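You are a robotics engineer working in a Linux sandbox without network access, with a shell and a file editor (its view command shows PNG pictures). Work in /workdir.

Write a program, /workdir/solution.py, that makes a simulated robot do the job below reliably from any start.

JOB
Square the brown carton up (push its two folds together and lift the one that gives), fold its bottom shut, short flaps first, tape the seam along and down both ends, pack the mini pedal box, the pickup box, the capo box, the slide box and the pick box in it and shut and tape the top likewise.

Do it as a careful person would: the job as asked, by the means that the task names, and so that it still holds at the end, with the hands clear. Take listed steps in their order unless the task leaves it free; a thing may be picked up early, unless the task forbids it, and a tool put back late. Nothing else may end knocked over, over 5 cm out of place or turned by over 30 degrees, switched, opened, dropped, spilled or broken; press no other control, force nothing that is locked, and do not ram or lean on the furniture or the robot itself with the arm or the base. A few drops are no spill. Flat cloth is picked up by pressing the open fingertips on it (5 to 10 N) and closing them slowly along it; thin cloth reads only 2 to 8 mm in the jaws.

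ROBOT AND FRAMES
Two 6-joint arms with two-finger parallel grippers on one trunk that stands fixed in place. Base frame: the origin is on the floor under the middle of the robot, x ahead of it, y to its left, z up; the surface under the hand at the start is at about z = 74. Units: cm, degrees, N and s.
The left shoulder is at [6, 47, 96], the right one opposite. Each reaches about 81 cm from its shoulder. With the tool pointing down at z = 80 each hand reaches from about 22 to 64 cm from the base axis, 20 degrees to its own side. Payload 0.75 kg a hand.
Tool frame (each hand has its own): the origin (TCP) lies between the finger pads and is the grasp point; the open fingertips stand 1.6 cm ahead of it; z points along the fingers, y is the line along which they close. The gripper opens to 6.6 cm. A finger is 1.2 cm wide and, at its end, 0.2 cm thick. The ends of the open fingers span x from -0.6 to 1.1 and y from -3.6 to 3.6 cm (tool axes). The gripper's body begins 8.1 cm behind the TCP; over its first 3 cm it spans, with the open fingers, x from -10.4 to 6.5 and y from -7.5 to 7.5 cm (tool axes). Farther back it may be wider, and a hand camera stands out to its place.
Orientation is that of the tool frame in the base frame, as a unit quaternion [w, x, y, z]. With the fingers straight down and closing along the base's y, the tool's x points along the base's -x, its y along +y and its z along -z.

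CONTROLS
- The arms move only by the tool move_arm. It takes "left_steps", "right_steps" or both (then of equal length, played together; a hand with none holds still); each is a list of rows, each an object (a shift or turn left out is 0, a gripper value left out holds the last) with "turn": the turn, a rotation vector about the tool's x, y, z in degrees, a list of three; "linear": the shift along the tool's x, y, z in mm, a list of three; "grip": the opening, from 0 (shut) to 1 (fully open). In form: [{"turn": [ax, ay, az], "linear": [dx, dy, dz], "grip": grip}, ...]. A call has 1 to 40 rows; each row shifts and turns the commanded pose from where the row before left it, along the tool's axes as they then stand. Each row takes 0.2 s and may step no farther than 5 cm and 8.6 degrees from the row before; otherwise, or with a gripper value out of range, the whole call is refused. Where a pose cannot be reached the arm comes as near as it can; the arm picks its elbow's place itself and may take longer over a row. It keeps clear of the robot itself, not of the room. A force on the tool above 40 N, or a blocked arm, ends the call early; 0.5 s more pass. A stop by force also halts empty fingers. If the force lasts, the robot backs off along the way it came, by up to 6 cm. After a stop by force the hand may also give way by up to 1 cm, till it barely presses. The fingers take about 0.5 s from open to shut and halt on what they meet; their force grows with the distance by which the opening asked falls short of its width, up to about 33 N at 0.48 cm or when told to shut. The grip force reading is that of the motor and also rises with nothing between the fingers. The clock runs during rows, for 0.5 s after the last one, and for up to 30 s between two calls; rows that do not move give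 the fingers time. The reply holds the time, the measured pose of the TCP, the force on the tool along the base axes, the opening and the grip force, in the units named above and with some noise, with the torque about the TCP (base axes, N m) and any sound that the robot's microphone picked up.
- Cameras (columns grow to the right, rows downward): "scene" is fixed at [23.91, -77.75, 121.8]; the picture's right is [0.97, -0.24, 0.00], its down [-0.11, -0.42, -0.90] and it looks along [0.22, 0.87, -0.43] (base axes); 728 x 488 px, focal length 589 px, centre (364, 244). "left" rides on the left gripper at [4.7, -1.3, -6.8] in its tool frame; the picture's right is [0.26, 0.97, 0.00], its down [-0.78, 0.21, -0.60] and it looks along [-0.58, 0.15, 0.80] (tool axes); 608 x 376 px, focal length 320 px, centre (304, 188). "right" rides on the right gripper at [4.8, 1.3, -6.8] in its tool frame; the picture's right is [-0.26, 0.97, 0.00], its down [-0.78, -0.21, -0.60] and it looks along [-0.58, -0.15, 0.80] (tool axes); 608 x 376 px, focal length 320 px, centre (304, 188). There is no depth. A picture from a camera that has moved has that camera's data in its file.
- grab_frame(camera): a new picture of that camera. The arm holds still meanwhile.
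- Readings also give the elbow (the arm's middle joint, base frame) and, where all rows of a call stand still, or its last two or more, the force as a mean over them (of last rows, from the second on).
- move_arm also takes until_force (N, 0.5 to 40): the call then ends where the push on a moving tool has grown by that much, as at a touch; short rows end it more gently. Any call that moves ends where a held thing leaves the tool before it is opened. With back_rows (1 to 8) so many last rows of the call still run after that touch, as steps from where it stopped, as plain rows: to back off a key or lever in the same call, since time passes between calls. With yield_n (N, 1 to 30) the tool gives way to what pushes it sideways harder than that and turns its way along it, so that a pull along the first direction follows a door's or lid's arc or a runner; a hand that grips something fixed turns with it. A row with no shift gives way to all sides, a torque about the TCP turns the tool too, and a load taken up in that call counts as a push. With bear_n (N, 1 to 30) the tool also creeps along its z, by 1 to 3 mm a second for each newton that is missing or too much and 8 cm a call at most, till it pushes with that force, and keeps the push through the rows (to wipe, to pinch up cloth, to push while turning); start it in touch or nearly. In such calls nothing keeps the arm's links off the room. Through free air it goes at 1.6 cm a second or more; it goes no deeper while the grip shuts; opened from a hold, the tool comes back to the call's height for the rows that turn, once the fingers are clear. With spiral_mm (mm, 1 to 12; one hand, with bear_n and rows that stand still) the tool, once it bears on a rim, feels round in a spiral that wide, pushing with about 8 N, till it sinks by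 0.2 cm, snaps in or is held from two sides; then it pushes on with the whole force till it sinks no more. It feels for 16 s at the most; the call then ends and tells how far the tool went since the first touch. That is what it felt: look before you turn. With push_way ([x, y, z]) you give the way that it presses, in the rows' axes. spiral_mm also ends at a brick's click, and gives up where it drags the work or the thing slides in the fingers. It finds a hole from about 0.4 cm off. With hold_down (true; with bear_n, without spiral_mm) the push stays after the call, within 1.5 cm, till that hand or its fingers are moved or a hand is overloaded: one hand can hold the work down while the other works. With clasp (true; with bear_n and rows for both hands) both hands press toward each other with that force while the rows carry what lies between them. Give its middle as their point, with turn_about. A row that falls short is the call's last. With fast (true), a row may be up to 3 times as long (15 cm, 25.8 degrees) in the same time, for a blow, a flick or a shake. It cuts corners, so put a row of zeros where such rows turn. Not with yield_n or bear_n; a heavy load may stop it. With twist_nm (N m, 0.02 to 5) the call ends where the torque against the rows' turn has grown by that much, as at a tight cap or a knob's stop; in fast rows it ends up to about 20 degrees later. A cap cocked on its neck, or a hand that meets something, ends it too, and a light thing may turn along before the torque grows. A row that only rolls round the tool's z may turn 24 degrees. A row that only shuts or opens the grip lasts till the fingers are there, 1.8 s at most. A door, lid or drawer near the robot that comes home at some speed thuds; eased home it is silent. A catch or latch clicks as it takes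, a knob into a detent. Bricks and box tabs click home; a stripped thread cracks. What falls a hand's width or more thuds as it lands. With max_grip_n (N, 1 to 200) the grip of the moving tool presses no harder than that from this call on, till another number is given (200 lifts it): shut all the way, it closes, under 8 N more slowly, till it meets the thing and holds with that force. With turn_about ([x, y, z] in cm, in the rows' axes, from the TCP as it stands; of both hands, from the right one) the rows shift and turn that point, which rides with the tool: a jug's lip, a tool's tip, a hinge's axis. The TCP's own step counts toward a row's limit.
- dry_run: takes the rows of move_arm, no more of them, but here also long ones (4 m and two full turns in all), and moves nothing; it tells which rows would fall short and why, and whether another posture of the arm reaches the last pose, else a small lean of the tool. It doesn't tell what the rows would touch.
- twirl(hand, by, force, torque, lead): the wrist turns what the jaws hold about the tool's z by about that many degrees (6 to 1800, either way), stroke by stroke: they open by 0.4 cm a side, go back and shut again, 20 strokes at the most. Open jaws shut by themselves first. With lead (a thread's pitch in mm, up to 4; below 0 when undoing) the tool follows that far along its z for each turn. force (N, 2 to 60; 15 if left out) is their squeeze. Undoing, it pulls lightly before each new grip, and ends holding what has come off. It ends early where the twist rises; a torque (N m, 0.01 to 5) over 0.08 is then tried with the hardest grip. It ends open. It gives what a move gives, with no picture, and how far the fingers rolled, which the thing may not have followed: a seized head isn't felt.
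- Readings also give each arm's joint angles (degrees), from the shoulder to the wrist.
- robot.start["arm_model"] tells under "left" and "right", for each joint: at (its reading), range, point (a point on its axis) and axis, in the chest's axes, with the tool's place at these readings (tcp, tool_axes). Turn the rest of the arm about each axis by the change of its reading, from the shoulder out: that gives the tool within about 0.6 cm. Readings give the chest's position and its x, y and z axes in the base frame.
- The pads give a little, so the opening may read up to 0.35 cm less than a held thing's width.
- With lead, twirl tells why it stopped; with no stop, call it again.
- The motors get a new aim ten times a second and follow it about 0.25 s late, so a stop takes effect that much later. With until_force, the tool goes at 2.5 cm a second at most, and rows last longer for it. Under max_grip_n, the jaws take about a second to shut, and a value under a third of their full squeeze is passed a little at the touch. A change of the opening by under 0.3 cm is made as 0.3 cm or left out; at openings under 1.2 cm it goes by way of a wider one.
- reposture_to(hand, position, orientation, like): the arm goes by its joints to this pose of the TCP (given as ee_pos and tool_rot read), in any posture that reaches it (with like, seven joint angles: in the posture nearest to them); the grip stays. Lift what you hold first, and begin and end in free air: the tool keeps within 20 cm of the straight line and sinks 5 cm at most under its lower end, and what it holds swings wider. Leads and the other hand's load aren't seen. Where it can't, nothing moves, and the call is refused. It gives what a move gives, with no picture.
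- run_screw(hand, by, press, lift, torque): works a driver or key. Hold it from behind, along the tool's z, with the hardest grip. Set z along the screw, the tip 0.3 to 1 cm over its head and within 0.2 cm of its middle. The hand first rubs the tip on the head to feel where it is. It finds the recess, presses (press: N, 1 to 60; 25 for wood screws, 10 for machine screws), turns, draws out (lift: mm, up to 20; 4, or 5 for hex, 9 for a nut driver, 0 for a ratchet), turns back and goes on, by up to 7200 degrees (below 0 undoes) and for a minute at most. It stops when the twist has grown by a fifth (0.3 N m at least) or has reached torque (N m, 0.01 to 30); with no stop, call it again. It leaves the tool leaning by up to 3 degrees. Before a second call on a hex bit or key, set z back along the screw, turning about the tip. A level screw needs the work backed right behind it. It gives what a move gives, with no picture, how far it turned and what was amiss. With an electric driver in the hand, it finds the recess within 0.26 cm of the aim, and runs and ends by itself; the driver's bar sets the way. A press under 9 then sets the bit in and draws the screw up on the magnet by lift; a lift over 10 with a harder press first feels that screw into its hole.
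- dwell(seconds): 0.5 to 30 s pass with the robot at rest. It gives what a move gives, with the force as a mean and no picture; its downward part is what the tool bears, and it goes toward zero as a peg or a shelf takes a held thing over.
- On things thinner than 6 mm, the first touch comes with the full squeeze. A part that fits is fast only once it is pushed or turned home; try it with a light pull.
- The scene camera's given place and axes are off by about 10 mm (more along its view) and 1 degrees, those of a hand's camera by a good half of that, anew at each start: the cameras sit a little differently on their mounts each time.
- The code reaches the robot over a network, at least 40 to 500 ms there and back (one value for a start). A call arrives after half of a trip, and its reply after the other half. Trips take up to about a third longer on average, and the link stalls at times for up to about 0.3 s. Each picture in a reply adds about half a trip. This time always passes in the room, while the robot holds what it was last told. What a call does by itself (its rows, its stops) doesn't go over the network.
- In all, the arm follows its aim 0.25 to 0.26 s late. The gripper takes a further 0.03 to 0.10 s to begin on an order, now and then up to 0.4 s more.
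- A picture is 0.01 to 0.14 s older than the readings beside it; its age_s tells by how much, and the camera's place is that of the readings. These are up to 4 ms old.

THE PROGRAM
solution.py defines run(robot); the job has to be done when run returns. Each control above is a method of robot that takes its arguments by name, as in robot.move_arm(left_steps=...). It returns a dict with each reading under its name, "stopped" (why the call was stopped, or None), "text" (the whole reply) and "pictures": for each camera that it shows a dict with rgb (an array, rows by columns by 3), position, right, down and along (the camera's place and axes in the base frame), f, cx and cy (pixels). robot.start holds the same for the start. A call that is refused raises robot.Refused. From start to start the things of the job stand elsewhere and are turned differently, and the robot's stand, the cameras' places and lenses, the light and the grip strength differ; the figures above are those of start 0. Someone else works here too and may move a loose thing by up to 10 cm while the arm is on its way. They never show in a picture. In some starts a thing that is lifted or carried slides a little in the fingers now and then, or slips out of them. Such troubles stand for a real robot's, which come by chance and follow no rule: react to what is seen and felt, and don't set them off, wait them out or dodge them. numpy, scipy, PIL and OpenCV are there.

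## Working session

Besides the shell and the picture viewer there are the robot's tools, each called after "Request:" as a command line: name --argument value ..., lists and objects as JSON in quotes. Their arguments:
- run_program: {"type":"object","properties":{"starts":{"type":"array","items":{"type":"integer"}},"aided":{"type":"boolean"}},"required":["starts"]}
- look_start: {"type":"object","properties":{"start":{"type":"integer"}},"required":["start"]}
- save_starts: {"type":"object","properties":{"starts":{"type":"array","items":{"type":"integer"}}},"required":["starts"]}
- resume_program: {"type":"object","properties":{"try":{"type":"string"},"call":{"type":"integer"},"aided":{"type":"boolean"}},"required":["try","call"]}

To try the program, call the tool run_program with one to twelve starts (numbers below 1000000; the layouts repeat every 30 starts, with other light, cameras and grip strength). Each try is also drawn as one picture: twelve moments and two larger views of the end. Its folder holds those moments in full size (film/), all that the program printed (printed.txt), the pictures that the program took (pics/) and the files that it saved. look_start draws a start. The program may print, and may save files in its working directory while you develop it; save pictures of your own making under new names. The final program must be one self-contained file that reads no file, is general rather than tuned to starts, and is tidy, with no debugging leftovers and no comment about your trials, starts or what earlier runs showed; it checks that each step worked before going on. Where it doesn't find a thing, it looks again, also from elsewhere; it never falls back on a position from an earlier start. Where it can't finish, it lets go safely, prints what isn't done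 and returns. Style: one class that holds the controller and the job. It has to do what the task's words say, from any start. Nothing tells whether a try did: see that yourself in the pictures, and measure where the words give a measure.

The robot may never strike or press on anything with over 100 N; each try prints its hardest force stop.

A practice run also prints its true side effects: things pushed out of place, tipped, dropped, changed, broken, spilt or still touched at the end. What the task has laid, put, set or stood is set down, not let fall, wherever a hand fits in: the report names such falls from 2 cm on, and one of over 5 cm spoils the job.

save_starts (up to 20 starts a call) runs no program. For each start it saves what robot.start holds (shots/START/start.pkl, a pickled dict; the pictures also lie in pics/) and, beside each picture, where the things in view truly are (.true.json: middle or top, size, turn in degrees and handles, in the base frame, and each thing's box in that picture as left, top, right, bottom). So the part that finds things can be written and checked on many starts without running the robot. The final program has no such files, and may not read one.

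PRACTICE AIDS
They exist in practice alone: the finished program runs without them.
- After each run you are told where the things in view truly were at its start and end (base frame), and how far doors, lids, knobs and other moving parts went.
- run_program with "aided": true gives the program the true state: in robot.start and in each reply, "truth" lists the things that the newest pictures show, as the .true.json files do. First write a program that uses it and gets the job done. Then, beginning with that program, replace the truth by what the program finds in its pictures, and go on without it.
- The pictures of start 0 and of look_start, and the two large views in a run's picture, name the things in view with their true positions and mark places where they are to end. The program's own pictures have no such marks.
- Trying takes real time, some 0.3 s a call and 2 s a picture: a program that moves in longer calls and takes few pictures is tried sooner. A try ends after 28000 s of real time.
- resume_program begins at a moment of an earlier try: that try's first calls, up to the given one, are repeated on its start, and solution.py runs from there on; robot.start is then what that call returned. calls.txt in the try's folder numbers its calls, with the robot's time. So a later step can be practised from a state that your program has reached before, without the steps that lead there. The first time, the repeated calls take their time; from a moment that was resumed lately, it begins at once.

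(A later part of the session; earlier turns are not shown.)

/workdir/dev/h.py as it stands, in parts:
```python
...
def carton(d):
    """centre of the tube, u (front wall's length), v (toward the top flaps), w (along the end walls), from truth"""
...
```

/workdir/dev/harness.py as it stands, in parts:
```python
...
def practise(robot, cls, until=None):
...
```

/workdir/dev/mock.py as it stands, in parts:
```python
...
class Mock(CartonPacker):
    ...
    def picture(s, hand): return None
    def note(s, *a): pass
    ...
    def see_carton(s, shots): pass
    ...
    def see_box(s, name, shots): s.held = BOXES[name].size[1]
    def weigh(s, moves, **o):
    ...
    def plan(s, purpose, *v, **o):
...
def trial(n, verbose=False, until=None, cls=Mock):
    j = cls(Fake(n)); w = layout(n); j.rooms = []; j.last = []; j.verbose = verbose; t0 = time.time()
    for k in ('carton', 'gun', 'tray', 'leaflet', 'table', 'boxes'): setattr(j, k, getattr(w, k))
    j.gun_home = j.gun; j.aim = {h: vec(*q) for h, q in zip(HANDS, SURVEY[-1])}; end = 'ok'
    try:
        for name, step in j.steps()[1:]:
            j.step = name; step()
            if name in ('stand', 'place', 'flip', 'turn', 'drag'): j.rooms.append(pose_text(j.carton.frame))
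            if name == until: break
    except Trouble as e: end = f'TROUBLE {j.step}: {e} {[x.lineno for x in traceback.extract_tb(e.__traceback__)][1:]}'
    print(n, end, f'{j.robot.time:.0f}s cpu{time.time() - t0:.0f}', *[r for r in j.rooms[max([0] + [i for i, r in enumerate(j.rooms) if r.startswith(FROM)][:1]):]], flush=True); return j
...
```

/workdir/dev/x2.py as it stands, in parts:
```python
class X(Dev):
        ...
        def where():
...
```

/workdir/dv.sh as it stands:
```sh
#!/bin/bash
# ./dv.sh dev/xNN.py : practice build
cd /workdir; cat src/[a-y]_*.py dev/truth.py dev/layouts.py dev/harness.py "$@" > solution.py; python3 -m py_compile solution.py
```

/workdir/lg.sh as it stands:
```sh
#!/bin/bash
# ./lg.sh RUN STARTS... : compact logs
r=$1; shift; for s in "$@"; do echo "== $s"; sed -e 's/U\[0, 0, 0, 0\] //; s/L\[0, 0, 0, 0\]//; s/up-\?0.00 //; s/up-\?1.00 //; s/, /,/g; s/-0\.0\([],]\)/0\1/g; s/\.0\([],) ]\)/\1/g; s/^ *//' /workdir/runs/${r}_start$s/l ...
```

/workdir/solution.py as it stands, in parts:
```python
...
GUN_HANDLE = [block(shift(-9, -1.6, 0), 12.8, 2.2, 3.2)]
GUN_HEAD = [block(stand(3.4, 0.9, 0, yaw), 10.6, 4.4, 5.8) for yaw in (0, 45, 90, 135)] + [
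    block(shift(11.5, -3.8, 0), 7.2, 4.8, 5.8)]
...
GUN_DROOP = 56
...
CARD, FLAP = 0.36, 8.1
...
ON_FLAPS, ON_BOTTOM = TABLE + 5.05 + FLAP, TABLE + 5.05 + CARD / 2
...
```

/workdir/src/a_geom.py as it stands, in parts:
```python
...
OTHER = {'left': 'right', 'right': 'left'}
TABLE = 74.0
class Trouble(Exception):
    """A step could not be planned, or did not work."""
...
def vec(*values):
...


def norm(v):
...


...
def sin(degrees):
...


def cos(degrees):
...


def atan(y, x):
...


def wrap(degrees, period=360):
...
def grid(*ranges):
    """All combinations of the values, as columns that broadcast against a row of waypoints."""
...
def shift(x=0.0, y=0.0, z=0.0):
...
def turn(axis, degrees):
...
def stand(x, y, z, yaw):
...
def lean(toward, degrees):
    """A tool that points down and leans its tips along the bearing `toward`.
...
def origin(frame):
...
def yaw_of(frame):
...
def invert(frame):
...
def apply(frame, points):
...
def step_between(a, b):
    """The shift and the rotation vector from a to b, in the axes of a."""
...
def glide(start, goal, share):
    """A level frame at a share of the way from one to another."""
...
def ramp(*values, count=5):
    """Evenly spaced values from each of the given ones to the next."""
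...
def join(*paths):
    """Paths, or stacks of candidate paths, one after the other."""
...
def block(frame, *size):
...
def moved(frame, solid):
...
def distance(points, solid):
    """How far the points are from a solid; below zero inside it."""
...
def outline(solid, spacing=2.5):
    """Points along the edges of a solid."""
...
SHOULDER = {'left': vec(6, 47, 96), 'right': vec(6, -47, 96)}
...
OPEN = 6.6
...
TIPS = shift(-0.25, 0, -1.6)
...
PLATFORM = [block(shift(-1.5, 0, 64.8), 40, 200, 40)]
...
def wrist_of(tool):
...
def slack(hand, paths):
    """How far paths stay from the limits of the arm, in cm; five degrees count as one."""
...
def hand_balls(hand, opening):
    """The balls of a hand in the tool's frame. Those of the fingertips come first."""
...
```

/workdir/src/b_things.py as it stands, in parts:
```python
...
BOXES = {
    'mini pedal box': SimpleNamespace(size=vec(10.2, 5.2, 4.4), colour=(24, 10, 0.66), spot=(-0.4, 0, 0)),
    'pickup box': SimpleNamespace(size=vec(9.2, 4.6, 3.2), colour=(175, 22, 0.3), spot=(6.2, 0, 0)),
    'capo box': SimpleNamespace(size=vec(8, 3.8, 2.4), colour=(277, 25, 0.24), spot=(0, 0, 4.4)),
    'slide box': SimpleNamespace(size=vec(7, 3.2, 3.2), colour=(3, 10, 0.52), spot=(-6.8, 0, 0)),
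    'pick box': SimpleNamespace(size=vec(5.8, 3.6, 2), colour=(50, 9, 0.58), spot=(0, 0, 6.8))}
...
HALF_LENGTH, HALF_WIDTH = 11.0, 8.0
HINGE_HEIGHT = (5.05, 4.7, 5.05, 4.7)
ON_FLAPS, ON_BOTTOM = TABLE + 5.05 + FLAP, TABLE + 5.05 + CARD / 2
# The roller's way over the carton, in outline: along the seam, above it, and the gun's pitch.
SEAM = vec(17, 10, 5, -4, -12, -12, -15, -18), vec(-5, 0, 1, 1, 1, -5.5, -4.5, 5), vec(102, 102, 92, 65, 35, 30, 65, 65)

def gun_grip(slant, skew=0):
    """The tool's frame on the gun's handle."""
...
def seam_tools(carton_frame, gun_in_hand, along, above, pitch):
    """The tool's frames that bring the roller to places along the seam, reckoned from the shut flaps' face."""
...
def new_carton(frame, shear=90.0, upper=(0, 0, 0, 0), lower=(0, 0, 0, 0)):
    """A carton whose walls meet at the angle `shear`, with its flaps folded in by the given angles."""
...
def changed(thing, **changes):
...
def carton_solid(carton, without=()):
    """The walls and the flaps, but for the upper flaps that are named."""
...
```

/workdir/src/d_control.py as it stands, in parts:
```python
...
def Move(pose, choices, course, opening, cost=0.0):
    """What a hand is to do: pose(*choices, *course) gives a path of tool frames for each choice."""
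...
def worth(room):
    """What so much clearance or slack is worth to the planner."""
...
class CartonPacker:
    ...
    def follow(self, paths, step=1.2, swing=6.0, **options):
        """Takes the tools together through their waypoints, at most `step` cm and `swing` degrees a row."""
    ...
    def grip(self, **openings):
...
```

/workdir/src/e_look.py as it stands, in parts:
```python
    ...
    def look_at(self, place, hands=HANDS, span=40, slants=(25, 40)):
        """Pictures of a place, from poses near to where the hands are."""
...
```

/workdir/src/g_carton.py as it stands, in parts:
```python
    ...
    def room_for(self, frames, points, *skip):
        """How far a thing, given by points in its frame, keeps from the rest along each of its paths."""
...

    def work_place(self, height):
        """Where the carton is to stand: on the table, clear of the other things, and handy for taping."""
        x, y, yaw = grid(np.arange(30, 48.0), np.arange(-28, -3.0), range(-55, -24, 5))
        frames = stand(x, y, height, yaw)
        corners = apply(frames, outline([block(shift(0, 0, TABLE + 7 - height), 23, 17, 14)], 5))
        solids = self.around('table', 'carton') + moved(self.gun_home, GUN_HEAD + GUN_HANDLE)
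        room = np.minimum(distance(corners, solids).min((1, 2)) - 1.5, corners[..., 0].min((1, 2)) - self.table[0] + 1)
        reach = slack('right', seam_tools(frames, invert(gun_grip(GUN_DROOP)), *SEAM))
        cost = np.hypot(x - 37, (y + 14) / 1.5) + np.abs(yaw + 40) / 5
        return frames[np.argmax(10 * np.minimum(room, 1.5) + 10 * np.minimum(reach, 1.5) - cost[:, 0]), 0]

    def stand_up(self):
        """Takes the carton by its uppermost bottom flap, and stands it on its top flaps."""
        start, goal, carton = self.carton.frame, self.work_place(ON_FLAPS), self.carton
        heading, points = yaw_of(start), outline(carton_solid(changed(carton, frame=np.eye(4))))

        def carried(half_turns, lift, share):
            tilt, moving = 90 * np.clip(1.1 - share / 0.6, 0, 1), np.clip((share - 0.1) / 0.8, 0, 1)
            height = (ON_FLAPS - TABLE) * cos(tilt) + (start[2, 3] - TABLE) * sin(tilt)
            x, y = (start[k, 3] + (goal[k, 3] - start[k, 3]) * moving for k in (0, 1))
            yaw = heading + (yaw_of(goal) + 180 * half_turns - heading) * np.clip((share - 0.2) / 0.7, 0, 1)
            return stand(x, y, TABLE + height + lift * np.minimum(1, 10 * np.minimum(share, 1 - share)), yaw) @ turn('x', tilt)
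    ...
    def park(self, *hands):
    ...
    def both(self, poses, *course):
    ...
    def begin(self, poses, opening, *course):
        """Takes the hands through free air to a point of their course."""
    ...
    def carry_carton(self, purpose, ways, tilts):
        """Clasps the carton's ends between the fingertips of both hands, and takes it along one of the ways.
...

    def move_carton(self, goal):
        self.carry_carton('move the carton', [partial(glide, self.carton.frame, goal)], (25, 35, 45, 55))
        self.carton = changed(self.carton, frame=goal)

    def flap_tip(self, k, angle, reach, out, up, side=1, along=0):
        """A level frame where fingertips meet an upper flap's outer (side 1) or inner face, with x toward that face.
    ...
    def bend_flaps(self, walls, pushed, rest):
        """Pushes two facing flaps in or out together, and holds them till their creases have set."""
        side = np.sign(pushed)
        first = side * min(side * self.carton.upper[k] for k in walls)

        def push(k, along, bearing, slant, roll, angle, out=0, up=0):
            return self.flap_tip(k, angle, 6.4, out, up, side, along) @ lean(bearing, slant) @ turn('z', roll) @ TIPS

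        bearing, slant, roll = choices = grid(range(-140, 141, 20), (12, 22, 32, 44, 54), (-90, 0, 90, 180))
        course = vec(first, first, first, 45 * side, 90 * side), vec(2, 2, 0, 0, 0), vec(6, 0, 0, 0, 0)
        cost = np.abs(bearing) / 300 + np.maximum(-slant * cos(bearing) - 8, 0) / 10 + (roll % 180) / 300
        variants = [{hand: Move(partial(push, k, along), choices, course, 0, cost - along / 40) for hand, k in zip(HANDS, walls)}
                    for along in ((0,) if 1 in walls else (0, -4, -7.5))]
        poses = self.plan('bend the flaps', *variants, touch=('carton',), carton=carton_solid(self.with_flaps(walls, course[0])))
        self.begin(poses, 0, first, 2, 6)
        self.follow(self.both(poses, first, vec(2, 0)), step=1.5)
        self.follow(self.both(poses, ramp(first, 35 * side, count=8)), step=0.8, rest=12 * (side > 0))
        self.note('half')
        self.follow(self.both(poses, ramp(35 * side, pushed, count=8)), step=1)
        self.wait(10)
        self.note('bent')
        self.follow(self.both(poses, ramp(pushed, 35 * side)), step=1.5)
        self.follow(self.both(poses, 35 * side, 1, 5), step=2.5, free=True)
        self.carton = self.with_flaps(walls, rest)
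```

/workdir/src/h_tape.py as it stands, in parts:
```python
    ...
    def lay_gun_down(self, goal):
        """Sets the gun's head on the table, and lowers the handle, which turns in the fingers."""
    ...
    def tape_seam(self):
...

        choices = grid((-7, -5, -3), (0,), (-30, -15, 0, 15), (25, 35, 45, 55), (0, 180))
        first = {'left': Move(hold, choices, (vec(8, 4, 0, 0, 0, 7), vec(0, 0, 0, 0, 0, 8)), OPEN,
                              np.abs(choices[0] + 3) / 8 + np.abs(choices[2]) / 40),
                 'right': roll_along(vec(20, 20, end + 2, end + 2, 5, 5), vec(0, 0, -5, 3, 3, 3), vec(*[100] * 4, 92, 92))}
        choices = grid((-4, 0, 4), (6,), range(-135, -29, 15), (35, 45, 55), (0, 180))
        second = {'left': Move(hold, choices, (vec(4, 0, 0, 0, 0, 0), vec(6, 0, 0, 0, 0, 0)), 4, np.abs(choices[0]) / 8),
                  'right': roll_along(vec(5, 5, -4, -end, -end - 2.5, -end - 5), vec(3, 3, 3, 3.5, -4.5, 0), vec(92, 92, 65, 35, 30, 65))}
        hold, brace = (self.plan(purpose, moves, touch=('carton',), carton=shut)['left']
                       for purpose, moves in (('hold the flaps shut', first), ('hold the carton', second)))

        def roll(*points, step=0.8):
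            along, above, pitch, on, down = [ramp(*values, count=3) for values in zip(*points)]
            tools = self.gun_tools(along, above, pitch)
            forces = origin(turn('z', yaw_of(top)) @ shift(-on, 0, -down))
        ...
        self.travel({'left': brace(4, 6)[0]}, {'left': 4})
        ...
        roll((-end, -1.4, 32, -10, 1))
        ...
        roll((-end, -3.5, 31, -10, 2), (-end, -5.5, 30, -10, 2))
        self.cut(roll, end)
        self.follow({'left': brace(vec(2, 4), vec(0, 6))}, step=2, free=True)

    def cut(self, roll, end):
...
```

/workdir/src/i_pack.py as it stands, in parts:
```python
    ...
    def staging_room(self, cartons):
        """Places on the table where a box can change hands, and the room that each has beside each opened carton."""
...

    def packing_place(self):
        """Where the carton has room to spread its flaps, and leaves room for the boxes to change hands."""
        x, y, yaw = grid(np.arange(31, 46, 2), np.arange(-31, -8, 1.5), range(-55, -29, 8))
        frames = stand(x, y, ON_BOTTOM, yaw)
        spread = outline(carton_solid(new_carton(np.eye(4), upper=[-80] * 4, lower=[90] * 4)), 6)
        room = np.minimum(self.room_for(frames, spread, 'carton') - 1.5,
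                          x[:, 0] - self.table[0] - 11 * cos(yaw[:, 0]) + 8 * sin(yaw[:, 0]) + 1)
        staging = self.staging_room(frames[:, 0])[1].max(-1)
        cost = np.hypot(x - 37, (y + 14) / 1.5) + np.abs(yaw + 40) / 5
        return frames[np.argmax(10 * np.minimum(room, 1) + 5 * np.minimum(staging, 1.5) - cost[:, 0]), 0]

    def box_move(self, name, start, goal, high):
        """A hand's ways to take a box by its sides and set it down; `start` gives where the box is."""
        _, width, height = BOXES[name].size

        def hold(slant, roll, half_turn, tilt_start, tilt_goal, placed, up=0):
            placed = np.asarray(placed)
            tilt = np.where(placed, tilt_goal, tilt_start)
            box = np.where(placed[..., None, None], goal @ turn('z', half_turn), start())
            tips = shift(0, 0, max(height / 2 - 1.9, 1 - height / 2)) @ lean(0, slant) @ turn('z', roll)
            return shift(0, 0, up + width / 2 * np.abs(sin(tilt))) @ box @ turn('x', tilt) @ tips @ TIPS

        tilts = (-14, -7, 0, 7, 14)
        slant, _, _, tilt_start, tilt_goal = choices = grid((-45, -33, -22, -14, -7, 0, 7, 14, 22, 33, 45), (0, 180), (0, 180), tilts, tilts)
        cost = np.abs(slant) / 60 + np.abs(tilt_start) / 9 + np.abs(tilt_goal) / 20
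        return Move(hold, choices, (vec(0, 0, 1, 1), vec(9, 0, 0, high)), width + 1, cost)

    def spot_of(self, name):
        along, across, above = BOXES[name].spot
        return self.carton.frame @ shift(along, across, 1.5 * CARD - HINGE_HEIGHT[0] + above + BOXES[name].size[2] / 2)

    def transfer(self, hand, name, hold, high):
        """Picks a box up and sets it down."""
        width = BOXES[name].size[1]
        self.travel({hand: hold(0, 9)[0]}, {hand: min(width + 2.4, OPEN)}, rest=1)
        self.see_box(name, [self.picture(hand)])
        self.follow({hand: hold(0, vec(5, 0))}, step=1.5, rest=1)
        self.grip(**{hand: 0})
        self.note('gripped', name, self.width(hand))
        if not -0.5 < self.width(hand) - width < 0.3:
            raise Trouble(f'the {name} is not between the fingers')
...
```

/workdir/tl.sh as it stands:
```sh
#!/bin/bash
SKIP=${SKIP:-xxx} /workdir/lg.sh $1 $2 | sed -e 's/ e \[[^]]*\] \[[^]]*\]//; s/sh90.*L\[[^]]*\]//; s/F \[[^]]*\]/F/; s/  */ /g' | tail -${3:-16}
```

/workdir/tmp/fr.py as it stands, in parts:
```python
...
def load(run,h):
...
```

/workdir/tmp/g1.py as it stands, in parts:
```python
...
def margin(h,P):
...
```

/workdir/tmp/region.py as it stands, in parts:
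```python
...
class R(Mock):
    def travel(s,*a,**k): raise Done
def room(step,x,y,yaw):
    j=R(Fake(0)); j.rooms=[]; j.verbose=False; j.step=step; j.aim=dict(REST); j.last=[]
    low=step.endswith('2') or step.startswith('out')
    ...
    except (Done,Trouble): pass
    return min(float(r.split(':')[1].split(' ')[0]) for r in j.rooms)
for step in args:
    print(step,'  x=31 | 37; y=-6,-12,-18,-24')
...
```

```bash
cd /workdir && cat > tmp/region2.py <<'EOF'
exec(open('/workdir/tmp/region.py').read().split("for step in args")[0].replace("j.verbose=False","j.verbose=True").replace("    return min(float","    return ' '.join(j.rooms)\n    #"))
for a in args:
    st,x,y,yaw=a.split(','); print(a,room(st,float(x),float(y),float(yaw)))
EOF
OMP_NUM_THREADS=1 python3 tmp/region2.py tape2,37,-14,-40 tape2,39,-14,-40 tape2,34,-14,-40 tape2,34,-22,-52 tape2,36,-20,-47 tape2,39,-12,-33 outlong,37,-12,-55 outlong,37,-12,-70 outlong,37,-12,-85 outlong,37,-15,-60; python3 - <<'EOF'
import sys; sys.argv=['x']
exec(open('/workdir/dev/mock.py').read().split("if __name__")[0])
c=stand(0,0,ON_BOTTOM,0); g=invert(gun_grip(GUN_DROOP))
for a in [(20,0,100),(14.5,-5,100),(-12.5,3.5,35),(-15,-4.5,30),(-17.5,0,65),(-13,-8,34),(-12.5,-8.3,47),(-18.5,-6,60)]:
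    T=seam_tools(c,g,*a); P=apply(T@g,outline(GUN_HEAD+GUN_HANDLE,1)); H=apply(T,hand_balls('right',2.2)[:,:3]); r=hand_balls('right',2.2)[:,3]
    print(a,'gun low',P[:,2].min().round(1),'u-range z<84',P[P[:,2]<84,0].min(initial=99).round(1),P[P[:,2]<84,0].max(initial=-99).round(1),'all',P[:,0].min().round(1),P[:,0].max().round(1),'hand low',(H[:,2]-r).min().round(1),H[(H[:,2]-r).argmin()],'tcp',origin(T),'wrist',wrist_of(T))
EOF
```

```text
tape2,37,-14,-40 tape2:1.5[[-3,0,0,35,0],[0]] tape2:-0.4[[-4,6,-75,45,0],[0]] {r:platform@4b97=-0.4 r:carton@4b150=0.6 apart@2=0.4}
tape2,39,-14,-40 tape2:1.5[[-3,0,0,35,0],[0]] tape2:0.4[[-4,6,-75,45,0],[0]] {r:carton@4b149=0.6 apart@2=0.4}
tape2,34,-14,-40 tape2:1.5[[-3,0,0,35,0],[0]] tape2:-2.7[[0,6,-75,55,0],[0]] {r:platform@4b137=-2.7 r:carton@4b150=0.6 apart@2=1.0}
tape2,34,-22,-52 tape2:1.5[[-3,0,0,45,0],[0]] tape2:-0.4[[-4,6,-60,55,0],[0]] {l:slack@1[-51,64,39,-57,59,84]=1.0 r:platform@4b97=-0.4 r:carton@4b148=0.6 apart@2=0.0}
tape2,36,-20,-47 tape2:1.5[[-3,0,0,45,0],[0]] tape2:-0.1[[-4,6,-60,45,0],[0]] {r:platform@4b120=0.1 r:carton@4b150=0.6 apart@2=-0.1}
tape2,39,-12,-33 tape2:1.5[[-3,0,0,35,0],[0]] tape2:0.2[[0,6,-75,55,0],[0]] {r:platform@4b120=0.2 r:carton@4b149=0.6 apart@2=1.0}
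outlong,37,-12,-55 outlong:0.1[[2,-7.5,-80,32,0],[0,-7.5,-60,44,0]] { apart@0=0.1}
outlong,37,-12,-70 outlong:0.1[[2,-7.5,-80,32,0],[0,-7.5,-60,44,0]] { apart@0=0.1}
outlong,37,-12,-85 outlong:-0.9[[2,-7.5,-100,44,180],[0,-7.5,20,12,0]] {l:carton@2b17=1.0 apart@0=-0.9}
outlong,37,-15,-60 outlong:0.1[[2,-7.5,-80,32,0],[0,-7.5,-60,44,0]] { apart@0=0.1}
(20, 0, 100) gun low 82.7 u-range z<84 18.7 23.6 all 18.7 33.3 hand low 100.6 [ 27.7  -0.1 100.9] tcp [ 26.7  -0.3 102.6] wrist [ 29.6 -11.5 118.9]
(14.5, -5, 100) gun low 77.7 u-range z<84 13.2 24.2 all 13.2 27.8 hand low 95.6 [22.2 -0.1 95.9] tcp [21.2 -0.3 97.6] wrist [ 24.1 -11.5 113.9]
(-12.5, 3.5, 35) gun low 86.4 u-range z<84 99.0 -99.0 all -35.2 -9.5 hand low 99.1 [-35.4  -6.6 100.4] tcp [-26.1  -0.3 101.7] wrist [-39.6 -11.5 111.2]
(-15, -4.5, 30) gun low 78.4 u-range z<84 -20.9 -12.2 all -39.3 -12.2 hand low 89.1 [-38.9  -6.6  90.3] tcp [-29.7  -0.3  92.4] wrist [-44.1 -11.5 100.7]
(-17.5, 0, 65) gun low 83.0 u-range z<84 -18.5 -16.3 all -27.8 -10.9 hand low 101.0 [-22.9  -0.1 101.2] tcp [-22.4  -0.3 103.1] wrist [-29.4 -11.5 118.1]
(-13, -8, 34) gun low 74.9 u-range z<84 -22.5 -10.0 all -36.1 -10.0 hand low 87.2 [-36.1  -6.6  88.5] tcp [-26.8  -0.3  89.9] wrist [-40.5 -11.5  99.2]
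(-12.5, -8.3, 47) gun low 74.6 u-range z<84 -18.4 -9.1 all -30.8 -9.1 hand low 90.2 [-22.8  -0.1  90.5] tcp [-22.9  -0.3  92.4] wrist [-34.2 -11.5 104.5]
(-18.5, -6, 60) gun low 76.9 u-range z<84 -22.5 -14.8 all -31.2 -13.0 hand low 94.5 [-25.3  -0.1  94.7] tcp [-25.   -0.3  96.6] wrist [-33.3 -11.5 111. ]
```

```bash
cd /workdir && cat tmp/crop.py tmp/v.py tmp/ld.py; ls runs/057_start0 runs/057_start0/pics | head -60; grep -il leaflet *.md dev/*.py
```

```text
import sys,glob,cv2,numpy as np
run=sorted(glob.glob('/workdir/runs/*'))[-1]
x0,y0,x1,y1,cols=map(int,sys.argv[1:6]); sc=float(sys.argv[6])
fs=[f for p in sys.argv[7:] for f in sorted(glob.glob(p if p.startswith('/') else run+'/'+p))]
ims=[]
for f in fs:
    im=cv2.resize(cv2.imread(f)[y0:y1,x0:x1],None,fx=sc,fy=sc,interpolation=cv2.INTER_CUBIC); cv2.putText(im,f.split('/')[-1][:-4],(3,14),0,.5,(0,255,255),1); ims.append(im)
h=max(i.shape[0] for i in ims); w=max(i.shape[1] for i in ims)
ims=[np.pad(i,((0,h-i.shape[0]),(0,w-i.shape[1]),(0,0))) for i in ims]
while len(ims)%cols: ims.append(ims[0]*0)
cv2.imwrite('/workdir/tmp/s.png',np.vstack([np.hstack(ims[i:i+cols]) for i in range(0,len(ims),cols)]))
import sys, glob, numpy as np, cv2, os
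from PIL import Image
sys.path.insert(0,'/workdir/tmp')
from sheet import sheet
cols=int(sys.argv[1]); sc=float(sys.argv[2]); fs=sys.argv[3:]
ims=[]
for f in fs:
    im=np.array(Image.open(f).convert('RGB')); cv2.putText(im,os.path.basename(f)[:-4],(5,20),0,0.6,(255,255,0),2); ims.append(im)
sheet(ims,cols,'/workdir/tmp/s.png',sc)
import sys, glob, pickle, json
sys.path.insert(0,'/workdir')
for f in sorted(glob.glob('/workdir/src/[a-c]*_*.py')): exec(compile(open(f).read(),f,'exec'))
exec(compile(open('/workdir/dev/truth.py').read(),'truth','exec'))
np.set_printoptions(precision=2, suppress=True, linewidth=200)
def load_shots(run):
    S = pickle.load(open(f'/workdir/runs/{run}/shots.pkl','rb'))
    fs = sorted([f for f in glob.glob(f'/workdir/runs/{run}/pics/*.png') if 'scene' not in f and '/000_' not in f], key=lambda f:int(f.split('/')[-1].split('_')[0]))
    return S, fs
def wire(im, s, solid, col=(0,255,0), Z=1):
    for fr,h in solid:
        C=np.array(list(itertools.product((-1,1),repeat=3)))
        p=(project(s,apply(fr,C*h))+.5)*Z-.5
        for i in range(8):
            for j in range(i):
                if np.abs(C[i]-C[j]).sum()==2: cv2.line(im,tuple(np.round(p[i]*16).astype(int).tolist()),tuple(np.round(p[j]*16).astype(int).tolist()),col,1,cv2.LINE_AA,4)
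runs/057_start0:
calls.txt
ck_down.pkl
film
film.png
log.txt
moves.pkl
pics
printed.txt
shots.pkl
solution.py

runs/057_start0/pics:
196_scene.json
196_scene.png
198_scene.json
198_scene.png
200_scene.json
200_scene.png
202_scene.json
202_scene.png
204_scene.json
204_scene.png
206_scene.json
206_scene.png
208_scene.json
208_scene.png
210_scene.json
210_scene.png
212_scene.json
212_scene.png
217_scene.json
217_scene.png
219_scene.json
219_scene.png
221_scene.json
221_scene.png
223_scene.json
223_scene.png
225_scene.json
225_scene.png
227_scene.json
227_scene.png
229_scene.json
229_scene.png
231_scene.json
231_scene.png
233_scene.json
233_scene.png
235_scene.json
235_scene.png
237_scene.json
237_scene.png
239_scene.json
239_scene.png
244_scene.json
244_scene.png
248_left.json
248_left.png
249_right.json
dev/harness.py
dev/layouts.py
dev/mock.py
dev/truth.py
```

View /workdir/start0/pics/000_scene.png

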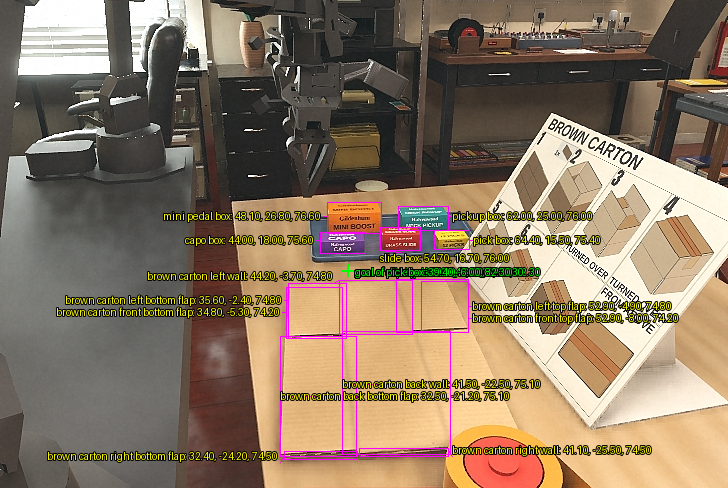

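```bash
cd /workdir && grep -n -A8 "def cut" runs/057_start0/solution.py | head -30; ./tl.sh 057 0 14; grep -n "heard\|snap" runs/057_start0/calls.txt | tail -5; ls runs/057_start0/pics | tail -12 | tr '\n' ' '
```

```text
1332:    def cut(self, roll, end):
1333-        roll((-end, -5.5, 30, -9, 2), (-end, -5.5, 48, -7, 0))
1334-        roll((-end, -5.5, 48, -7, 0), (-end - 0.8, -5.5, 65, -7, 0))
1335-        roll((-end - 0.8, -5.5, 65, -7, 0), (-end - 0.8, -7.5, 65, -7, 0))
1336-        roll((-end - 0.8, -7.5, 65, -7, 0), (-end - 4, -7.5, 65, 0, 0))
1337-        roll((-end - 4, -7.5, 65, 0, 0), (-end - 6, -2, 65, 0, 0))
1338-        roll((-end - 6, -2, 65, 0, 0), (-end - 6, 6, 65, 0, 0))
1339-
1340-    # ------------------------------------------------------------ the job
182 roll [-4. 2.1 65. 2. 7. ] read [-4.5 -0.3 1.6] aim [-5. -0.7 0.3] roller [-4.4 -0.6 1.3] e65 phi55 F [-2,-11,-2] (41,-14,87.1,-42) rip,rip,rip,rip
184 roll [-9.6 2.1 38. 1. 7. ] read [-10.1 -0.2 1.4] aim [-10.3 -0.5 0.3] roller [-9.7 -0.5 1. ] e38 phi55 F [1,-16,-2] (41,-14,87.1,-42) rip,rip,rip
186 roll [-13.4 -1.4 33. 0. 1. ] read [-14.1 -0.1 -2. ] aim [-13.4 -0.1 -1.6] roller [-13.7 -0.2 -2.4] e34 phi56 F [0,3,0] (41,-14,87.1,-42) 
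188 roll [-12.6 -1.4 32. -10. 1. ] read [-12.5 -0.3 -1.7] aim [-10.2 -0.4 -1.1] roller [-12.2 -0.5 -2.4] e32 phi55 F [-8,24,-2] (41,-14,87.1,-42) rip
190 roll [-12.6 -3.5 31. -10. 2. ] read [-12.3 -0.4 -3.9] aim [-10.2 -0.5 -3.5] roller [-12. -0.3 -4.9] e31 phi56 F [-5,-1,0] (41.1,-14,87.1,-42) rip
192 roll [-12.6 -5.5 30. -10. 2. ] read [-12.3 -0.3 -5.8] aim [-10.2 -0.5 -5.5] roller [-11.9 -0.3 -6.6] e30 phi56 F [-6,7,3] (41.1,-14,87.1,-42) 
194 roll [-12.6 -5.5 48. -7. 0. ] read [-12. -0.2 -5.5] aim [-10.4 -0.2 -5.2] roller [-11.9 -0.1 -6.2] e47 phi56 F [-4,21,-2] (41,-14.1,87.1,-42) 
196 roll [-13.4 -5.5 65. -7. 0. ] read [-13.3 0.1 -5. ] aim [-10.9 -0.2 -5.4] roller [-13.6 0. -5.6] e65 phi55 F [-4,18,3] (41,-14,87.1,-42) 
198 roll [-13.4 -7.5 65. -7. 0. ] read [-14. 0.9 -5.7] aim [-10.9 -0.2 -7.4] roller [-14.3 0.2 -6.4] e66 phi54 F [-9,14,16] (41.1,-14,87.1,-42) 
200 roll [-16.6 -7.5 65. 0. 0. ] read [-16.9 -0.1 -7.5] aim [-16.6 -0. -7.5] roller [-17. -0.3 -8.1] e65 phi55 F [-1,-15,-8] (41.1,-14,87.1,-42) 
202 roll [-18.6 -2. 65. 0. 0. ] read [-19.1 -0.1 -2.1] aim [-18.6 0. -2. ] roller [-19.3 -0.3 -2.6] e65 phi55 F [0,-16,-10] (41.1,-14,87.1,-42) 
204 roll [-18.6 6. 65. 0. 0. ] read [-19.1 -0.3 5.9] aim [-18.6 -0. 6. ] roller [-19.4 -0.4 5.4] e65 phi56 F [0,-20,-16] (41.1,-14,87.1,-42) snap
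209 laid roller [ 35.2 -16.5 -15.4] e0 phi9 F [2,-1,5] (41.1,-14,87.1,-42) 
carton (41.1,-14,87.1,-42) 
237_scene.json 237_scene.png 239_scene.json 239_scene.png 244_scene.json 244_scene.png 248_left.json 248_left.png 249_right.json 249_right.png 250_scene.json 250_scene.png 
```

```bash
cd /workdir && python3 - <<'EOF'
s=open('src/g_carton.py').read()
a=s.index('    def work_place(self, height):'); b=s.index('    def stand_up(self):')
s=s[:a]+'''    def footing(self, frames, flaps=0):
        """How well the carton stands at each of these places, with its upper flaps at an angle."""
        shape = new_carton(np.eye(4), upper=[flaps] * 4, lower=[90 * (frames[0, 0, 2, 3] < ON_FLAPS - 4)] * 4)
        corners = apply(frames, outline([block(np.eye(4), 23, 17, 0)], 30))
        return np.minimum(self.room_for(frames, outline(carton_solid(shape), 6), 'carton', *self.packed) - 1,
                          corners[..., 0].min((1, 2)) - self.table[0] + 2)

    @staticmethod
    def handiness(frames):
        """How well the left hand reaches the flaps of the carton at each of these places."""
        return (73.5 - norm((origin(frames) - SHOULDER['left'])[:, 0, :2])) / 2

    def taping_room(self, frames):
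        """The room for the right arm and the gun along the seam of the carton at each of these places."""
        gun_in_hand = invert(gun_grip(GUN_DROOP))
        tools, head = seam_tools(frames, gun_in_hand, *SEAM), outline(moved(gun_in_hand, GUN_HEAD), 6)
        return np.minimum.reduce([slack('right', tools), distance(apply(tools, head), PLATFORM).min((1, 2)) + 1,
                                  self.room_for(tools, head, 'carton', 'platform', 'gun', 'handle', *self.packed) - 0.5])

    @staticmethod
    def choose_place(height, wish, *margins):
        """The place for the carton that best keeps the margins and lies near the wished x, y and yaw, and its margin."""
        x, y, yaw = grid(np.arange(28, 46.0), np.arange(-28, -5, 1.5), range(-70, -24, 5))
        frames, best = stand(x, y, height, yaw), (-np.inf, None, None)
        cost = np.ravel(np.hypot(x - wish[0], (y - wish[1]) / 1.5) + np.abs(yaw - wish[2]) / 5)
        for batch in np.array_split(np.argsort(cost), 30):
            if 15 - cost[batch[0]] > best[0]:
                room = np.minimum.reduce([margin(frames[batch]) for margin in margins])
                best = max(best, *zip(10 * np.minimum(room, 1.5) - cost[batch], batch, room), key=lambda entry: entry[0])
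        return frames[best[1], 0], best[2]

    def taping_place(self, height):
        return self.choose_place(height, (37, -15, -40), self.footing, self.taping_room)[0]

    def folding_place(self):
        """Where the bottom is folded shut; if there is room, also where it is taped."""
        place, room = self.choose_place(ON_FLAPS, (37, -14, -40), self.footing, self.taping_room, self.handiness)
        return place if room > 0.8 else self.choose_place(ON_FLAPS, (34, -14, -50), self.footing, self.handiness)[0]

    def opening_place(self):
        return self.choose_place(ON_BOTTOM, (36, -16, -58), partial(self.footing, flaps=-90), self.footing, self.handiness)[0]

'''+s[b:]
s=s.replace("self.work_place(ON_FLAPS), self.carton","self.folding_place(), self.carton")
s=s.replace('''    def move_carton(self, goal):
        self.carry_carton(''','''    def move_carton(self, goal):
        off = step_between(self.carton.frame, goal)
        if norm(off[:2]) < 2 and abs(off[5]) < 5:
            return
        self.carry_carton(''')
s=s.replace("vec(first, first, first, 45 * side, 90 * side), vec(2, 2, 0, 0, 0), vec(6, 0, 0, 0, 0)","vec(first, first, first, 45 * side, 90 * side), vec(1.2, 1.2, 0, 0, 0), vec(5, 0, 0, 0, 0)")
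s=s.replace('''        self.begin(poses, 0, first, 2, 6)
        self.follow(self.both(poses, first, vec(2, 0)), step=1.5)''','''        self.begin(poses, 0, first, 1.2, 5)
        self.follow(self.both(poses, first, vec(1.2, 0)), step=1.5)''')
open('src/g_carton.py','w').write(s)

s=open('src/h_tape.py').read()
a=s.index('    def cut(self, roll, end):')
s=s[:a].rstrip()+'\n'
s=s.replace("        self.cut(roll, end)\n","""        roll((-end, -5.5, 30, -9, 2), (-end - 0.5, -5.5, 48, -3, 0), (-end - 4, -5.5, 62, 0, 0))
        roll((-end - 4, -5.5, 62, 0, 0), (-end - 6, -2, 65, 0, 0), (-end - 6, 6, 65, 0, 0), step=1.2)
""")
s=s.replace("touch=('carton',), carton=shut)['left']","touch=('carton',), skip=('platform',), carton=shut)['left']")
open('src/h_tape.py','w').write(s)

s=open('src/b_things.py').read()
s=s.replace("SEAM = vec(17, 10, 5, -4, -12, -12, -15, -18), vec(-5, 0, 1, 1, 1, -5.5, -4.5, 5), vec(102, 102, 92, 65, 35, 30, 65, 65)",
"SEAM = vec(18, 15, 5, -4, -13.5, -12.5, -16.5, -18.5), vec(1, -5.5, 1, 1, -1.5, -5.5, -5.5, 5), vec(102, 102, 92, 65, 33, 30, 62, 65)")
open('src/b_things.py','w').write(s)

s=open('src/i_pack.py').read()
a=s.index('    def packing_place(self):'); b=s.index('    def box_move(')
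s=s[:a]+'''    def packing_place(self):
        """Where the opened carton is to be towed, so that the boxes can change hands to the left of it."""
        way, bearing = grid(np.arange(0, 25, 2), range(-120, -74, 5))
        frames = shift(way * cos(bearing), way * sin(bearing)) @ self.carton.frame
        room = np.minimum(self.footing(frames, -60), self.staging_room(frames[:, 0])[1].max(-1))
        cost = np.ravel(way * (0.3 + np.abs(bearing - yaw_of(self.carton.frame) + 36) / 100))
        return frames[np.argmax(10 * np.minimum(room, 2) - cost), 0]

    def tow_carton(self, goal):
        """Hooks the right fingertips into the corner of the opened carton that faces the goal, and draws it there."""
        start = self.carton.frame
        way = origin(goal) - origin(start)
        if norm(way) < 2:
            return
        side = np.sign(way @ start[:3, :3] @ vec(HALF_LENGTH, -HALF_WIDTH, 0))
        corner = side * vec(HALF_LENGTH, -HALF_WIDTH)
        # The carton swings round till it trails the corner.
        heading = atan(way[1], way[0])
        swing = wrap(heading - yaw_of(start) - atan(corner[1], corner[0])) * (1 - np.exp(-norm(way) / 16))
        goal = goal @ turn('z', swing)

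        def hook(bearing, slant, share, inward=0, up=0):
            tips = [value - np.sign(value) * (0.9 + inward) for value in corner]
            return glide(start, goal, share) @ shift(*tips, HINGE_HEIGHT[1] - 1.6 + up) @ lean(bearing, slant) @ TIPS

        _, slant = choices = grid(range(0, 360, 30), (0, 10, 20))
        shares = vec(0, 0, 0, 0.5, 1, 1)
        move = Move(hook, choices, (shares, vec(2, 2, 0.3, 0.3, 0.3, 2), vec(9, 0, 0, 0, 0, 9)), 0, slant / 30)
        towed = carton_solid(changed(self.carton, frame=glide(start, goal, shares)))
        self.park('left')
        hook = self.plan('tow the carton', {'right': move}, touch=('carton',), skip=self.packed, carton=towed)['right']
        self.begin({'right': hook}, 0, 0, 2, 9)
        self.follow({'right': hook(0, vec(2, 0))}, step=1.5)
        self.follow({'right': hook(ramp(0, 1))}, step=0.8, rest=1)
        self.note('towed')
        self.follow({'right': hook(1, vec(2, 2), vec(0, 9))}, step=2, free=True)
        self.place_carton(changed(self.carton, frame=goal))

    def place_carton(self, carton):
        """Takes note of the carton's new state; the packed boxes have gone along with it."""
        for name in self.packed:
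            self.boxes[name] = carton.frame @ invert(self.carton.frame) @ self.boxes[name]
        self.carton = carton

'''+s[b:]
open('src/i_pack.py','w').write(s)
s=open('src/g_carton.py').read()
s=s.replace("        self.carton = changed(self.carton, frame=goal)\n","        self.place_carton(changed(self.carton, frame=goal))\n")
open('src/g_carton.py','w').write(s)

open('src/y_steps.py','w').write('''
    # ------------------------------------------------------------ the job

    def gun_aside(self):
        return shift(0, min(0, -60 - self.gun_home[1, 3])) @ self.gun_home

    def steps(self):
        look, left = self.look_at_carton, lambda: self.see_carton(self.look_at(origin(self.carton.frame), ('left',)))
        seal = lambda n: [('short' + n, self.fold_short_flaps), ('look', look), ('long' + n, lambda: self.bend_flaps((2, 0), 106, 53)), ('look', look),
                          ('drag' + n, lambda: self.move_carton(self.taping_place(ON_BOTTOM if n else ON_FLAPS)))]
        tape = lambda n: [('lookgun', self.look_at_gun), ('gun' + n, self.lift_gun), ('inhand' + n, self.look_at_held_gun), ('look', left),
                          ('tape' + n, self.tape_seam), ('down' + n, lambda: self.lay_gun_down(self.gun_home if n else self.gun_aside())), ('look', look)]
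        return ([('calibrate', self.calibrate), ('room', self.make_room), ('place', self.place_flat_carton), ('square', self.square_up),
                 ('stand', self.stand_up), ('look', look)] + seal('') + tape('') + [
                    ('flip', self.turn_over), ('look', look), ('turn', lambda: self.move_carton(self.opening_place())), ('look', look),
                    ('outshort', lambda: self.bend_flaps((3, 1), -105, -48)), ('look', look),
                    ('outlong', lambda: self.bend_flaps((2, 0), -105, -48)), ('look', look),
                    ('tow', lambda: self.tow_carton(self.packing_place())), ('look', look)]
                + [(name.split()[-2], partial(self.pack, name)) for name in BOXES]
                + [('look', look), ('tow2', lambda: self.tow_carton(self.opening_place())), ('look', look)] + seal('2') + tape('2'))
''')
s=open('dev/mock.py').read()
s=s.replace("('stand', 'place', 'flip', 'turn', 'drag')","('stand', 'place', 'flip', 'turn', 'drag', 'tow', 'tow2', 'drag2')")
open('dev/mock.py','w').write(s)
EOF
OMP_NUM_THREADS=1 timeout 550 python3 dev/mock.py -v f=turn 0
```

```text
0 TROUBLE outlong: there is no room to bend the flaps [988, 711, 44, 228] 396s cpu6 turn:2.0[[180,35,0,55,0],[0,25,0,25,0]] (41.0,-13.0,79.2,-60) outshort:1.8[[3,0,-140,22,0],[1,0,0,12,0]] outlong:-0.4[[2,0,-100,44,0],[0,0,-40,22,180]] {l:carton@2b20=0.5 apart@0=-0.4}
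```

```bash
cd /workdir && sed -i 's/(36, -16, -58), partial(self.footing, flaps=-90)/(37, -17, -60), partial(self.footing, flaps=-65)/' src/g_carton.py && OMP_NUM_THREADS=1 timeout 550 python3 dev/mock.py -v f=turn 0
```

```text
Traceback (most recent call last):
  File "/workdir/dev/mock.py", line 61, in <module>
    for n in [int(x) for x in a if x.isdigit()] or range(30): trial(n, v, until[0] if until else None)
                                                              ~~~~~^^^^^^^^^^^^^^^^^^^^^^^^^^^^^^^^^^^
  File "/workdir/dev/mock.py", line 54, in trial
    j.step = name; step()
                   ~~~~^^
  File "cls", line 966, in pack
  File "cls", line 962, in stage
  File "cls", line 939, in transfer
  File "cls", line 912, in hold
  File "cls", line 961, in <lambda>
KeyError: 'mini pedal box'
```

```bash
cd /workdir && python3 - <<'EOF'
s=open('src/i_pack.py').read()
a=s.index('    def box_move(')
s=s[:a]+'''    @staticmethod
    def box_move(name, start, goal, high):
        """A hand's ways to take a box by its sides and to set it down at the goal."""
        _, width, height = BOXES[name].size

        def hold(slant, roll, half_turn, tilt_start, tilt_goal, box, placed, up=0):
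            tilt = np.where(placed, tilt_goal, tilt_start)
            tips = shift(0, 0, max(height / 2 - 1.9, 1 - height / 2)) @ lean(0, slant) @ turn('z', roll)
            return shift(0, 0, up + width / 2 * np.abs(sin(tilt))) @ box @ turn('z', half_turn * placed) @ turn('x', tilt) @ tips @ TIPS

        tilts = (-14, -7, 0, 7, 14)
        slant, _, _, tilt_start, tilt_goal = choices = grid((-45, -33, -22, -14, -7, 0, 7, 14, 22, 33, 45), (0, 180), (0, 180), tilts, tilts)
        cost = np.abs(slant) / 60 + np.abs(tilt_start) / 9 + np.abs(tilt_goal) / 20
        return Move(hold, choices, (np.array([start, start, goal, goal]), vec(0, 0, 1, 1), vec(9, 0, 0, high)), width + 1, cost)

    def spot_of(self, name):
        along, across, above = BOXES[name].spot
        return self.carton.frame @ shift(along, across, 1.5 * CARD - HINGE_HEIGHT[0] + above + BOXES[name].size[2] / 2)

    def transfer(self, hand, name, goal, high):
        """Picks a box up and sets it down."""
        width, move = BOXES[name].size[1], self.box_move(name, self.boxes[name], goal, high)
        self.park(OTHER[hand])
        hold = self.plan(f'move the {name}', {hand: move}, skip=(name, *self.packed), touch=('table', 'tray', 'carton'))[hand]
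        self.travel({hand: hold(self.boxes[name], 0, 9)[0]}, {hand: min(width + 2.4, OPEN)}, rest=1)
        self.see_box(name, [self.picture(hand)])
        start = self.boxes[name]
        self.follow({hand: hold(start, 0, vec(5, 0))}, step=1.5, rest=1)
        self.grip(**{hand: 0})
        self.note('gripped', name, self.width(hand))
        if not -0.5 < self.width(hand) - width < 0.3:
            raise Trouble(f'the {name} is not between the fingers')
        in_hand = invert(hold(start, 0)[0]) @ start
        self.follow({hand: hold(start, 0, 9)}, step=2, free=True)
        self.load[hand] = outline([block(in_hand, *BOXES[name].size)], 4)
        del self.boxes[name]
        self.travel({hand: hold(goal, 1, high)[0]})
        self.follow({hand: hold(goal, 1, vec(high / 2 + 1, 2))}, step=2)
        self.follow({hand: hold(goal, 1, 0)}, step=0.7, rest=1)
        self.note('down', name)
        self.load[hand], self.boxes[name] = None, goal
        self.grip(**{hand: width + 0.7})
        self.follow({hand: hold(goal, 1, vec(2, high))}, step=1.5, free=True)

    def staging_spot(self, name):
        """Where the left hand is to put a box, so that the right one can take it."""
        places, room = self.staging_room(self.carton.frame)
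        x, y, _ = places[np.argmax(room)]
        options = {'skip': (name, *self.packed), 'touch': ('table', 'tray', 'carton'), 'mind_other': False}

        def score(spot):
            bring = self.weigh({'left': self.box_move(name, self.boxes[name], spot, 7)}, **options)
            pack = self.weigh({'right': self.box_move(name, spot, self.spot_of(name), 17)}, **options)
            return bring.score + pack.score + worth(self.room_for(spot[None], outline([block(np.eye(4), *BOXES[name].size)]), name))

        return max(stand(x, y, TABLE + BOXES[name].size[2] / 2, np.arange(0, 180, 30)), key=score)

    def pack(self, name):
        self.transfer('left', name, self.staging_spot(name), 7)
        self.transfer('right', name, self.spot_of(name), 17)
        self.packed.append(name)
        self.note('packed', name)
'''
open('src/i_pack.py','w').write(s)
EOF
OMP_NUM_THREADS=1 timeout 550 python3 dev/mock.py -v f=turn 0
```

```text
0 ok 953s cpu10 turn:1.9[[180,25,0,55,0],[0,25,0,25,0]] (37.0,-16.0,79.2,-65) outshort:1.6[[3,0,-140,22,180],[1,0,0,12,0]] outlong:1.2[[2,-7.5,-80,44,0],[0,-7.5,-60,44,0]] tow:1.6[[90,0]] (37.9,-26.0,79.2,-58) pedal:2.0[[0,0,180,0,0]] pedal:2.0[[0,180,0,0,0]] pickup:2.0[[14,0,180,0,0]] pickup:1.4[[-7,0,180,0,0]] capo:2.0[[0,0,0,0,0]] capo:2.0[[0,180,0,0,0]] slide:2.0[[0,180,0,0,0]] slide:1.2[[-7,0,0,0,0]] pick:2.0[[33,0,0,0,0]] pick:2.0[[0,180,0,0,0]] tow2:1.4[[0,0]] (37.0,-16.0,79.2,-61) short2:1.4[[3,0,8,18,-90],[1,0,3,18,90]] long2:0.6[[2,-7.5,60,32,180],[0,-7.5,0,44,0]] { apart@4=0.6} drag2:1.8[[180,55,0,55,0],[0,25,0,45,0]] (39.0,-14.5,79.2,-40) gun2:2.0[[8,5]] inhand2:2.0[[42,-32,-20,70]] tape2:1.5[[-5,0,0,35,0],[0]] tape2:0.4[[-4,6,-75,45,0],[0]] {r:carton@4b149=0.6 apart@2=0.4} down2:2.0[[8,0]]
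```

```bash
cd /workdir && cat > dev/x1.py <<'EOF'
class X(Dev):
    NOTES = ('squeezed', 'upright', 'back', 'over', 'pinch', 'stood', 'shorts', 'half', 'longs', 'tape', 'tape2', 'laid', 'handle', 'clasped', 'carried', 'bent', 'towed', 'gripped', 'down', 'packed')
def run(robot): practise(robot, X)
EOF
./dv.sh dev/x1.py; (OMP_NUM_THREADS=1 nohup python3 dev/mock.py > tmp/mock_all.txt 2>&1 &) ; echo ok
```

```text
ok
```

Request:
resume_program --try "057_start0" --call 206 --aided true

```text
start 0: the program ran to its end; ended at 479 s after 19 calls; force stops 1, the hardest at 42 N; side effects: order carton left is still touched; order carton right bottom is still touched; picture: runs/058_start0/film.png
truly, at the start (base frame, cm): brown carton middle [43.8, -6.6, 74.2], turned -98.0 degrees; mini pedal box middle [48.1, 26.8, 76.6], turned -7.0 degrees; brown carton inside top [39.4, -6.0, 82.3], turned -98.0 degrees; pickup box middle [62.0, 25.0, 76.0], turned -7.0 degrees; capo box middle [44.0, 18.0, 75.6], turned -9.0 degrees; slide box middle [54.7, 16.7, 76.0], turned -9.0 degrees; pick box middle [64.4, 15.5, 75.4], turned -6.0 degrees; brown carton front bottom flap middle [34.8, -5.3, 74.2], turned to 0.0 degrees (shut 90.0, open 0.0); brown carton left bottom flap middle [35.6, -2.4, 74.8], turned to 0.0 degrees (shut 90.0, open 0.0); brown carton back bottom flap middle [32.5, -21.2, 75.1], turned to 0.0 degrees (shut 90.0, open 0.0); brown carton left wall middle [44.2, -3.7, 74.8], turned to 2.0 degrees (shut 90.0, open 0.0); brown carton back wall middle [41.5, -22.5, 75.1], turned to 178.0 degrees (shut 90.0, open 0.0); brown carton right bottom flap middle [32.4, -24.2, 74.5], turned to -0.0 degrees (shut 90.0, open 0.0);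 brown carton right wall middle [41.1, -25.5, 74.5], turned to 2.0 degrees (shut 90.0, open 0.0); brown carton left top flap middle [52.9, -4.9, 74.8], turned to 0.0 degrees (shut 90.0, open 0.0); brown carton front top flap middle [52.9, -8.0, 74.2], turned to 0.0 degrees (shut 90.0, open 0.0)
truly, at the end (base frame, cm): brown carton middle [46.5, -8.3, 87.1], turned 96.0 degrees; brown carton inside top [38.3, -9.2, 91.6], turned 96.0 degrees; brown carton left wall middle [39.4, -20.3, 87.1], turned to 90.2 degrees (shut 90.0, open 0.0); brown carton right bottom flap middle [37.6, -2.1, 91.8], turned to 90.0 degrees (shut 90.0, open 0.0); brown carton right wall middle [37.2, 1.9, 87.1], turned to 90.2 degrees (shut 90.0, open 0.0); brown carton left bottom flap middle [39.0, -16.3, 91.8], turned to 90.0 degrees (shut 90.0, open 0.0); brown carton back bottom flap middle [34.2, -9.7, 92.2], turned to 90.1 degrees (shut 90.0, open 0.0); brown carton front bottom flap middle [42.4, -8.8, 92.1], turned to 90.2 degrees (shut 90.0, open 0.0); brown carton left top flap middle [39.4, -20.3, 78.4], turned to 1.2 degrees (shut 90.0, open 0.0); brown carton right top flap middle [37.2, 1.9, 78.4], turned to -0.0 degrees (shut 90.0, open 0.0); brown carton back wall middle [30.2, -10.1, 87.1], turned to 89.8 degrees (shut 90.0, open 0.0); brown carton front top flap middle [45.8, -8.4, 78.0], turned to 8.4 degrees (shut 90.0, open 0.0); brown carton back top flap middle [30.2, -10.1, 78.0], turned to 0.4 degrees (shut 90.0, open 0.0); carton leaflet middle [71.6, -13.4, 87.3], turned -90.0 degrees; red tape gun middle [43.7, -59.7, 76.9], turned -9.0 degrees
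truly, parts that move: brown carton front bottom flap turns from 90 (shut) to 0 (open) degrees: 0 at the start, 0 to 90.4 on the way, 90.2 at the end; brown carton left bottom flap turns from 90 (shut) to 0 (open) degrees: 0 at the start, 0 to 91.3 on the way, 90 at the end; brown carton back bottom flap turns from 90 (shut) to 0 (open) degrees: 0 at the start, 0 to 90.4 on the way, 90.1 at the end; brown carton left wall turns from 90 (shut) to 0 (open) degrees: 2 at the start, 2 to 90.2 on the way, 90.2 at the end; brown carton back wall turns from 90 (shut) to 0 (open) degrees: 178 at the start, 89.8 to 178 on the way, 89.8 at the end; brown carton right bottom flap turns from 90 (shut) to 0 (open) degrees: -0 at the start, -0 to 91.4 on the way, 90 at the end; brown carton right wall turns from 90 (shut) to 0 (open) degrees: 2 at the start, 2 to 90.2 on the way, 90.2 at the end; brown carton left top flap turns from 90 (shut) to 0 (open) degrees: 0 at the start, 0 to 1.2 on the way, 1.2 at the end
resumed /workdir/runs/057_start0/ck_down.pkl
  STOP 225 stopped in row 34 (right hand): the force on the tool passed its limit at 42 N (the readings are from after the stop); the commanded pose is now the m
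TROUBLE in flip stopped in row 34 (right hand): the force on the tool passed its limit at 42 N (the readings are from after the stop); the commanded pose is now the measured one 1216
flip:217@447 end 479
```

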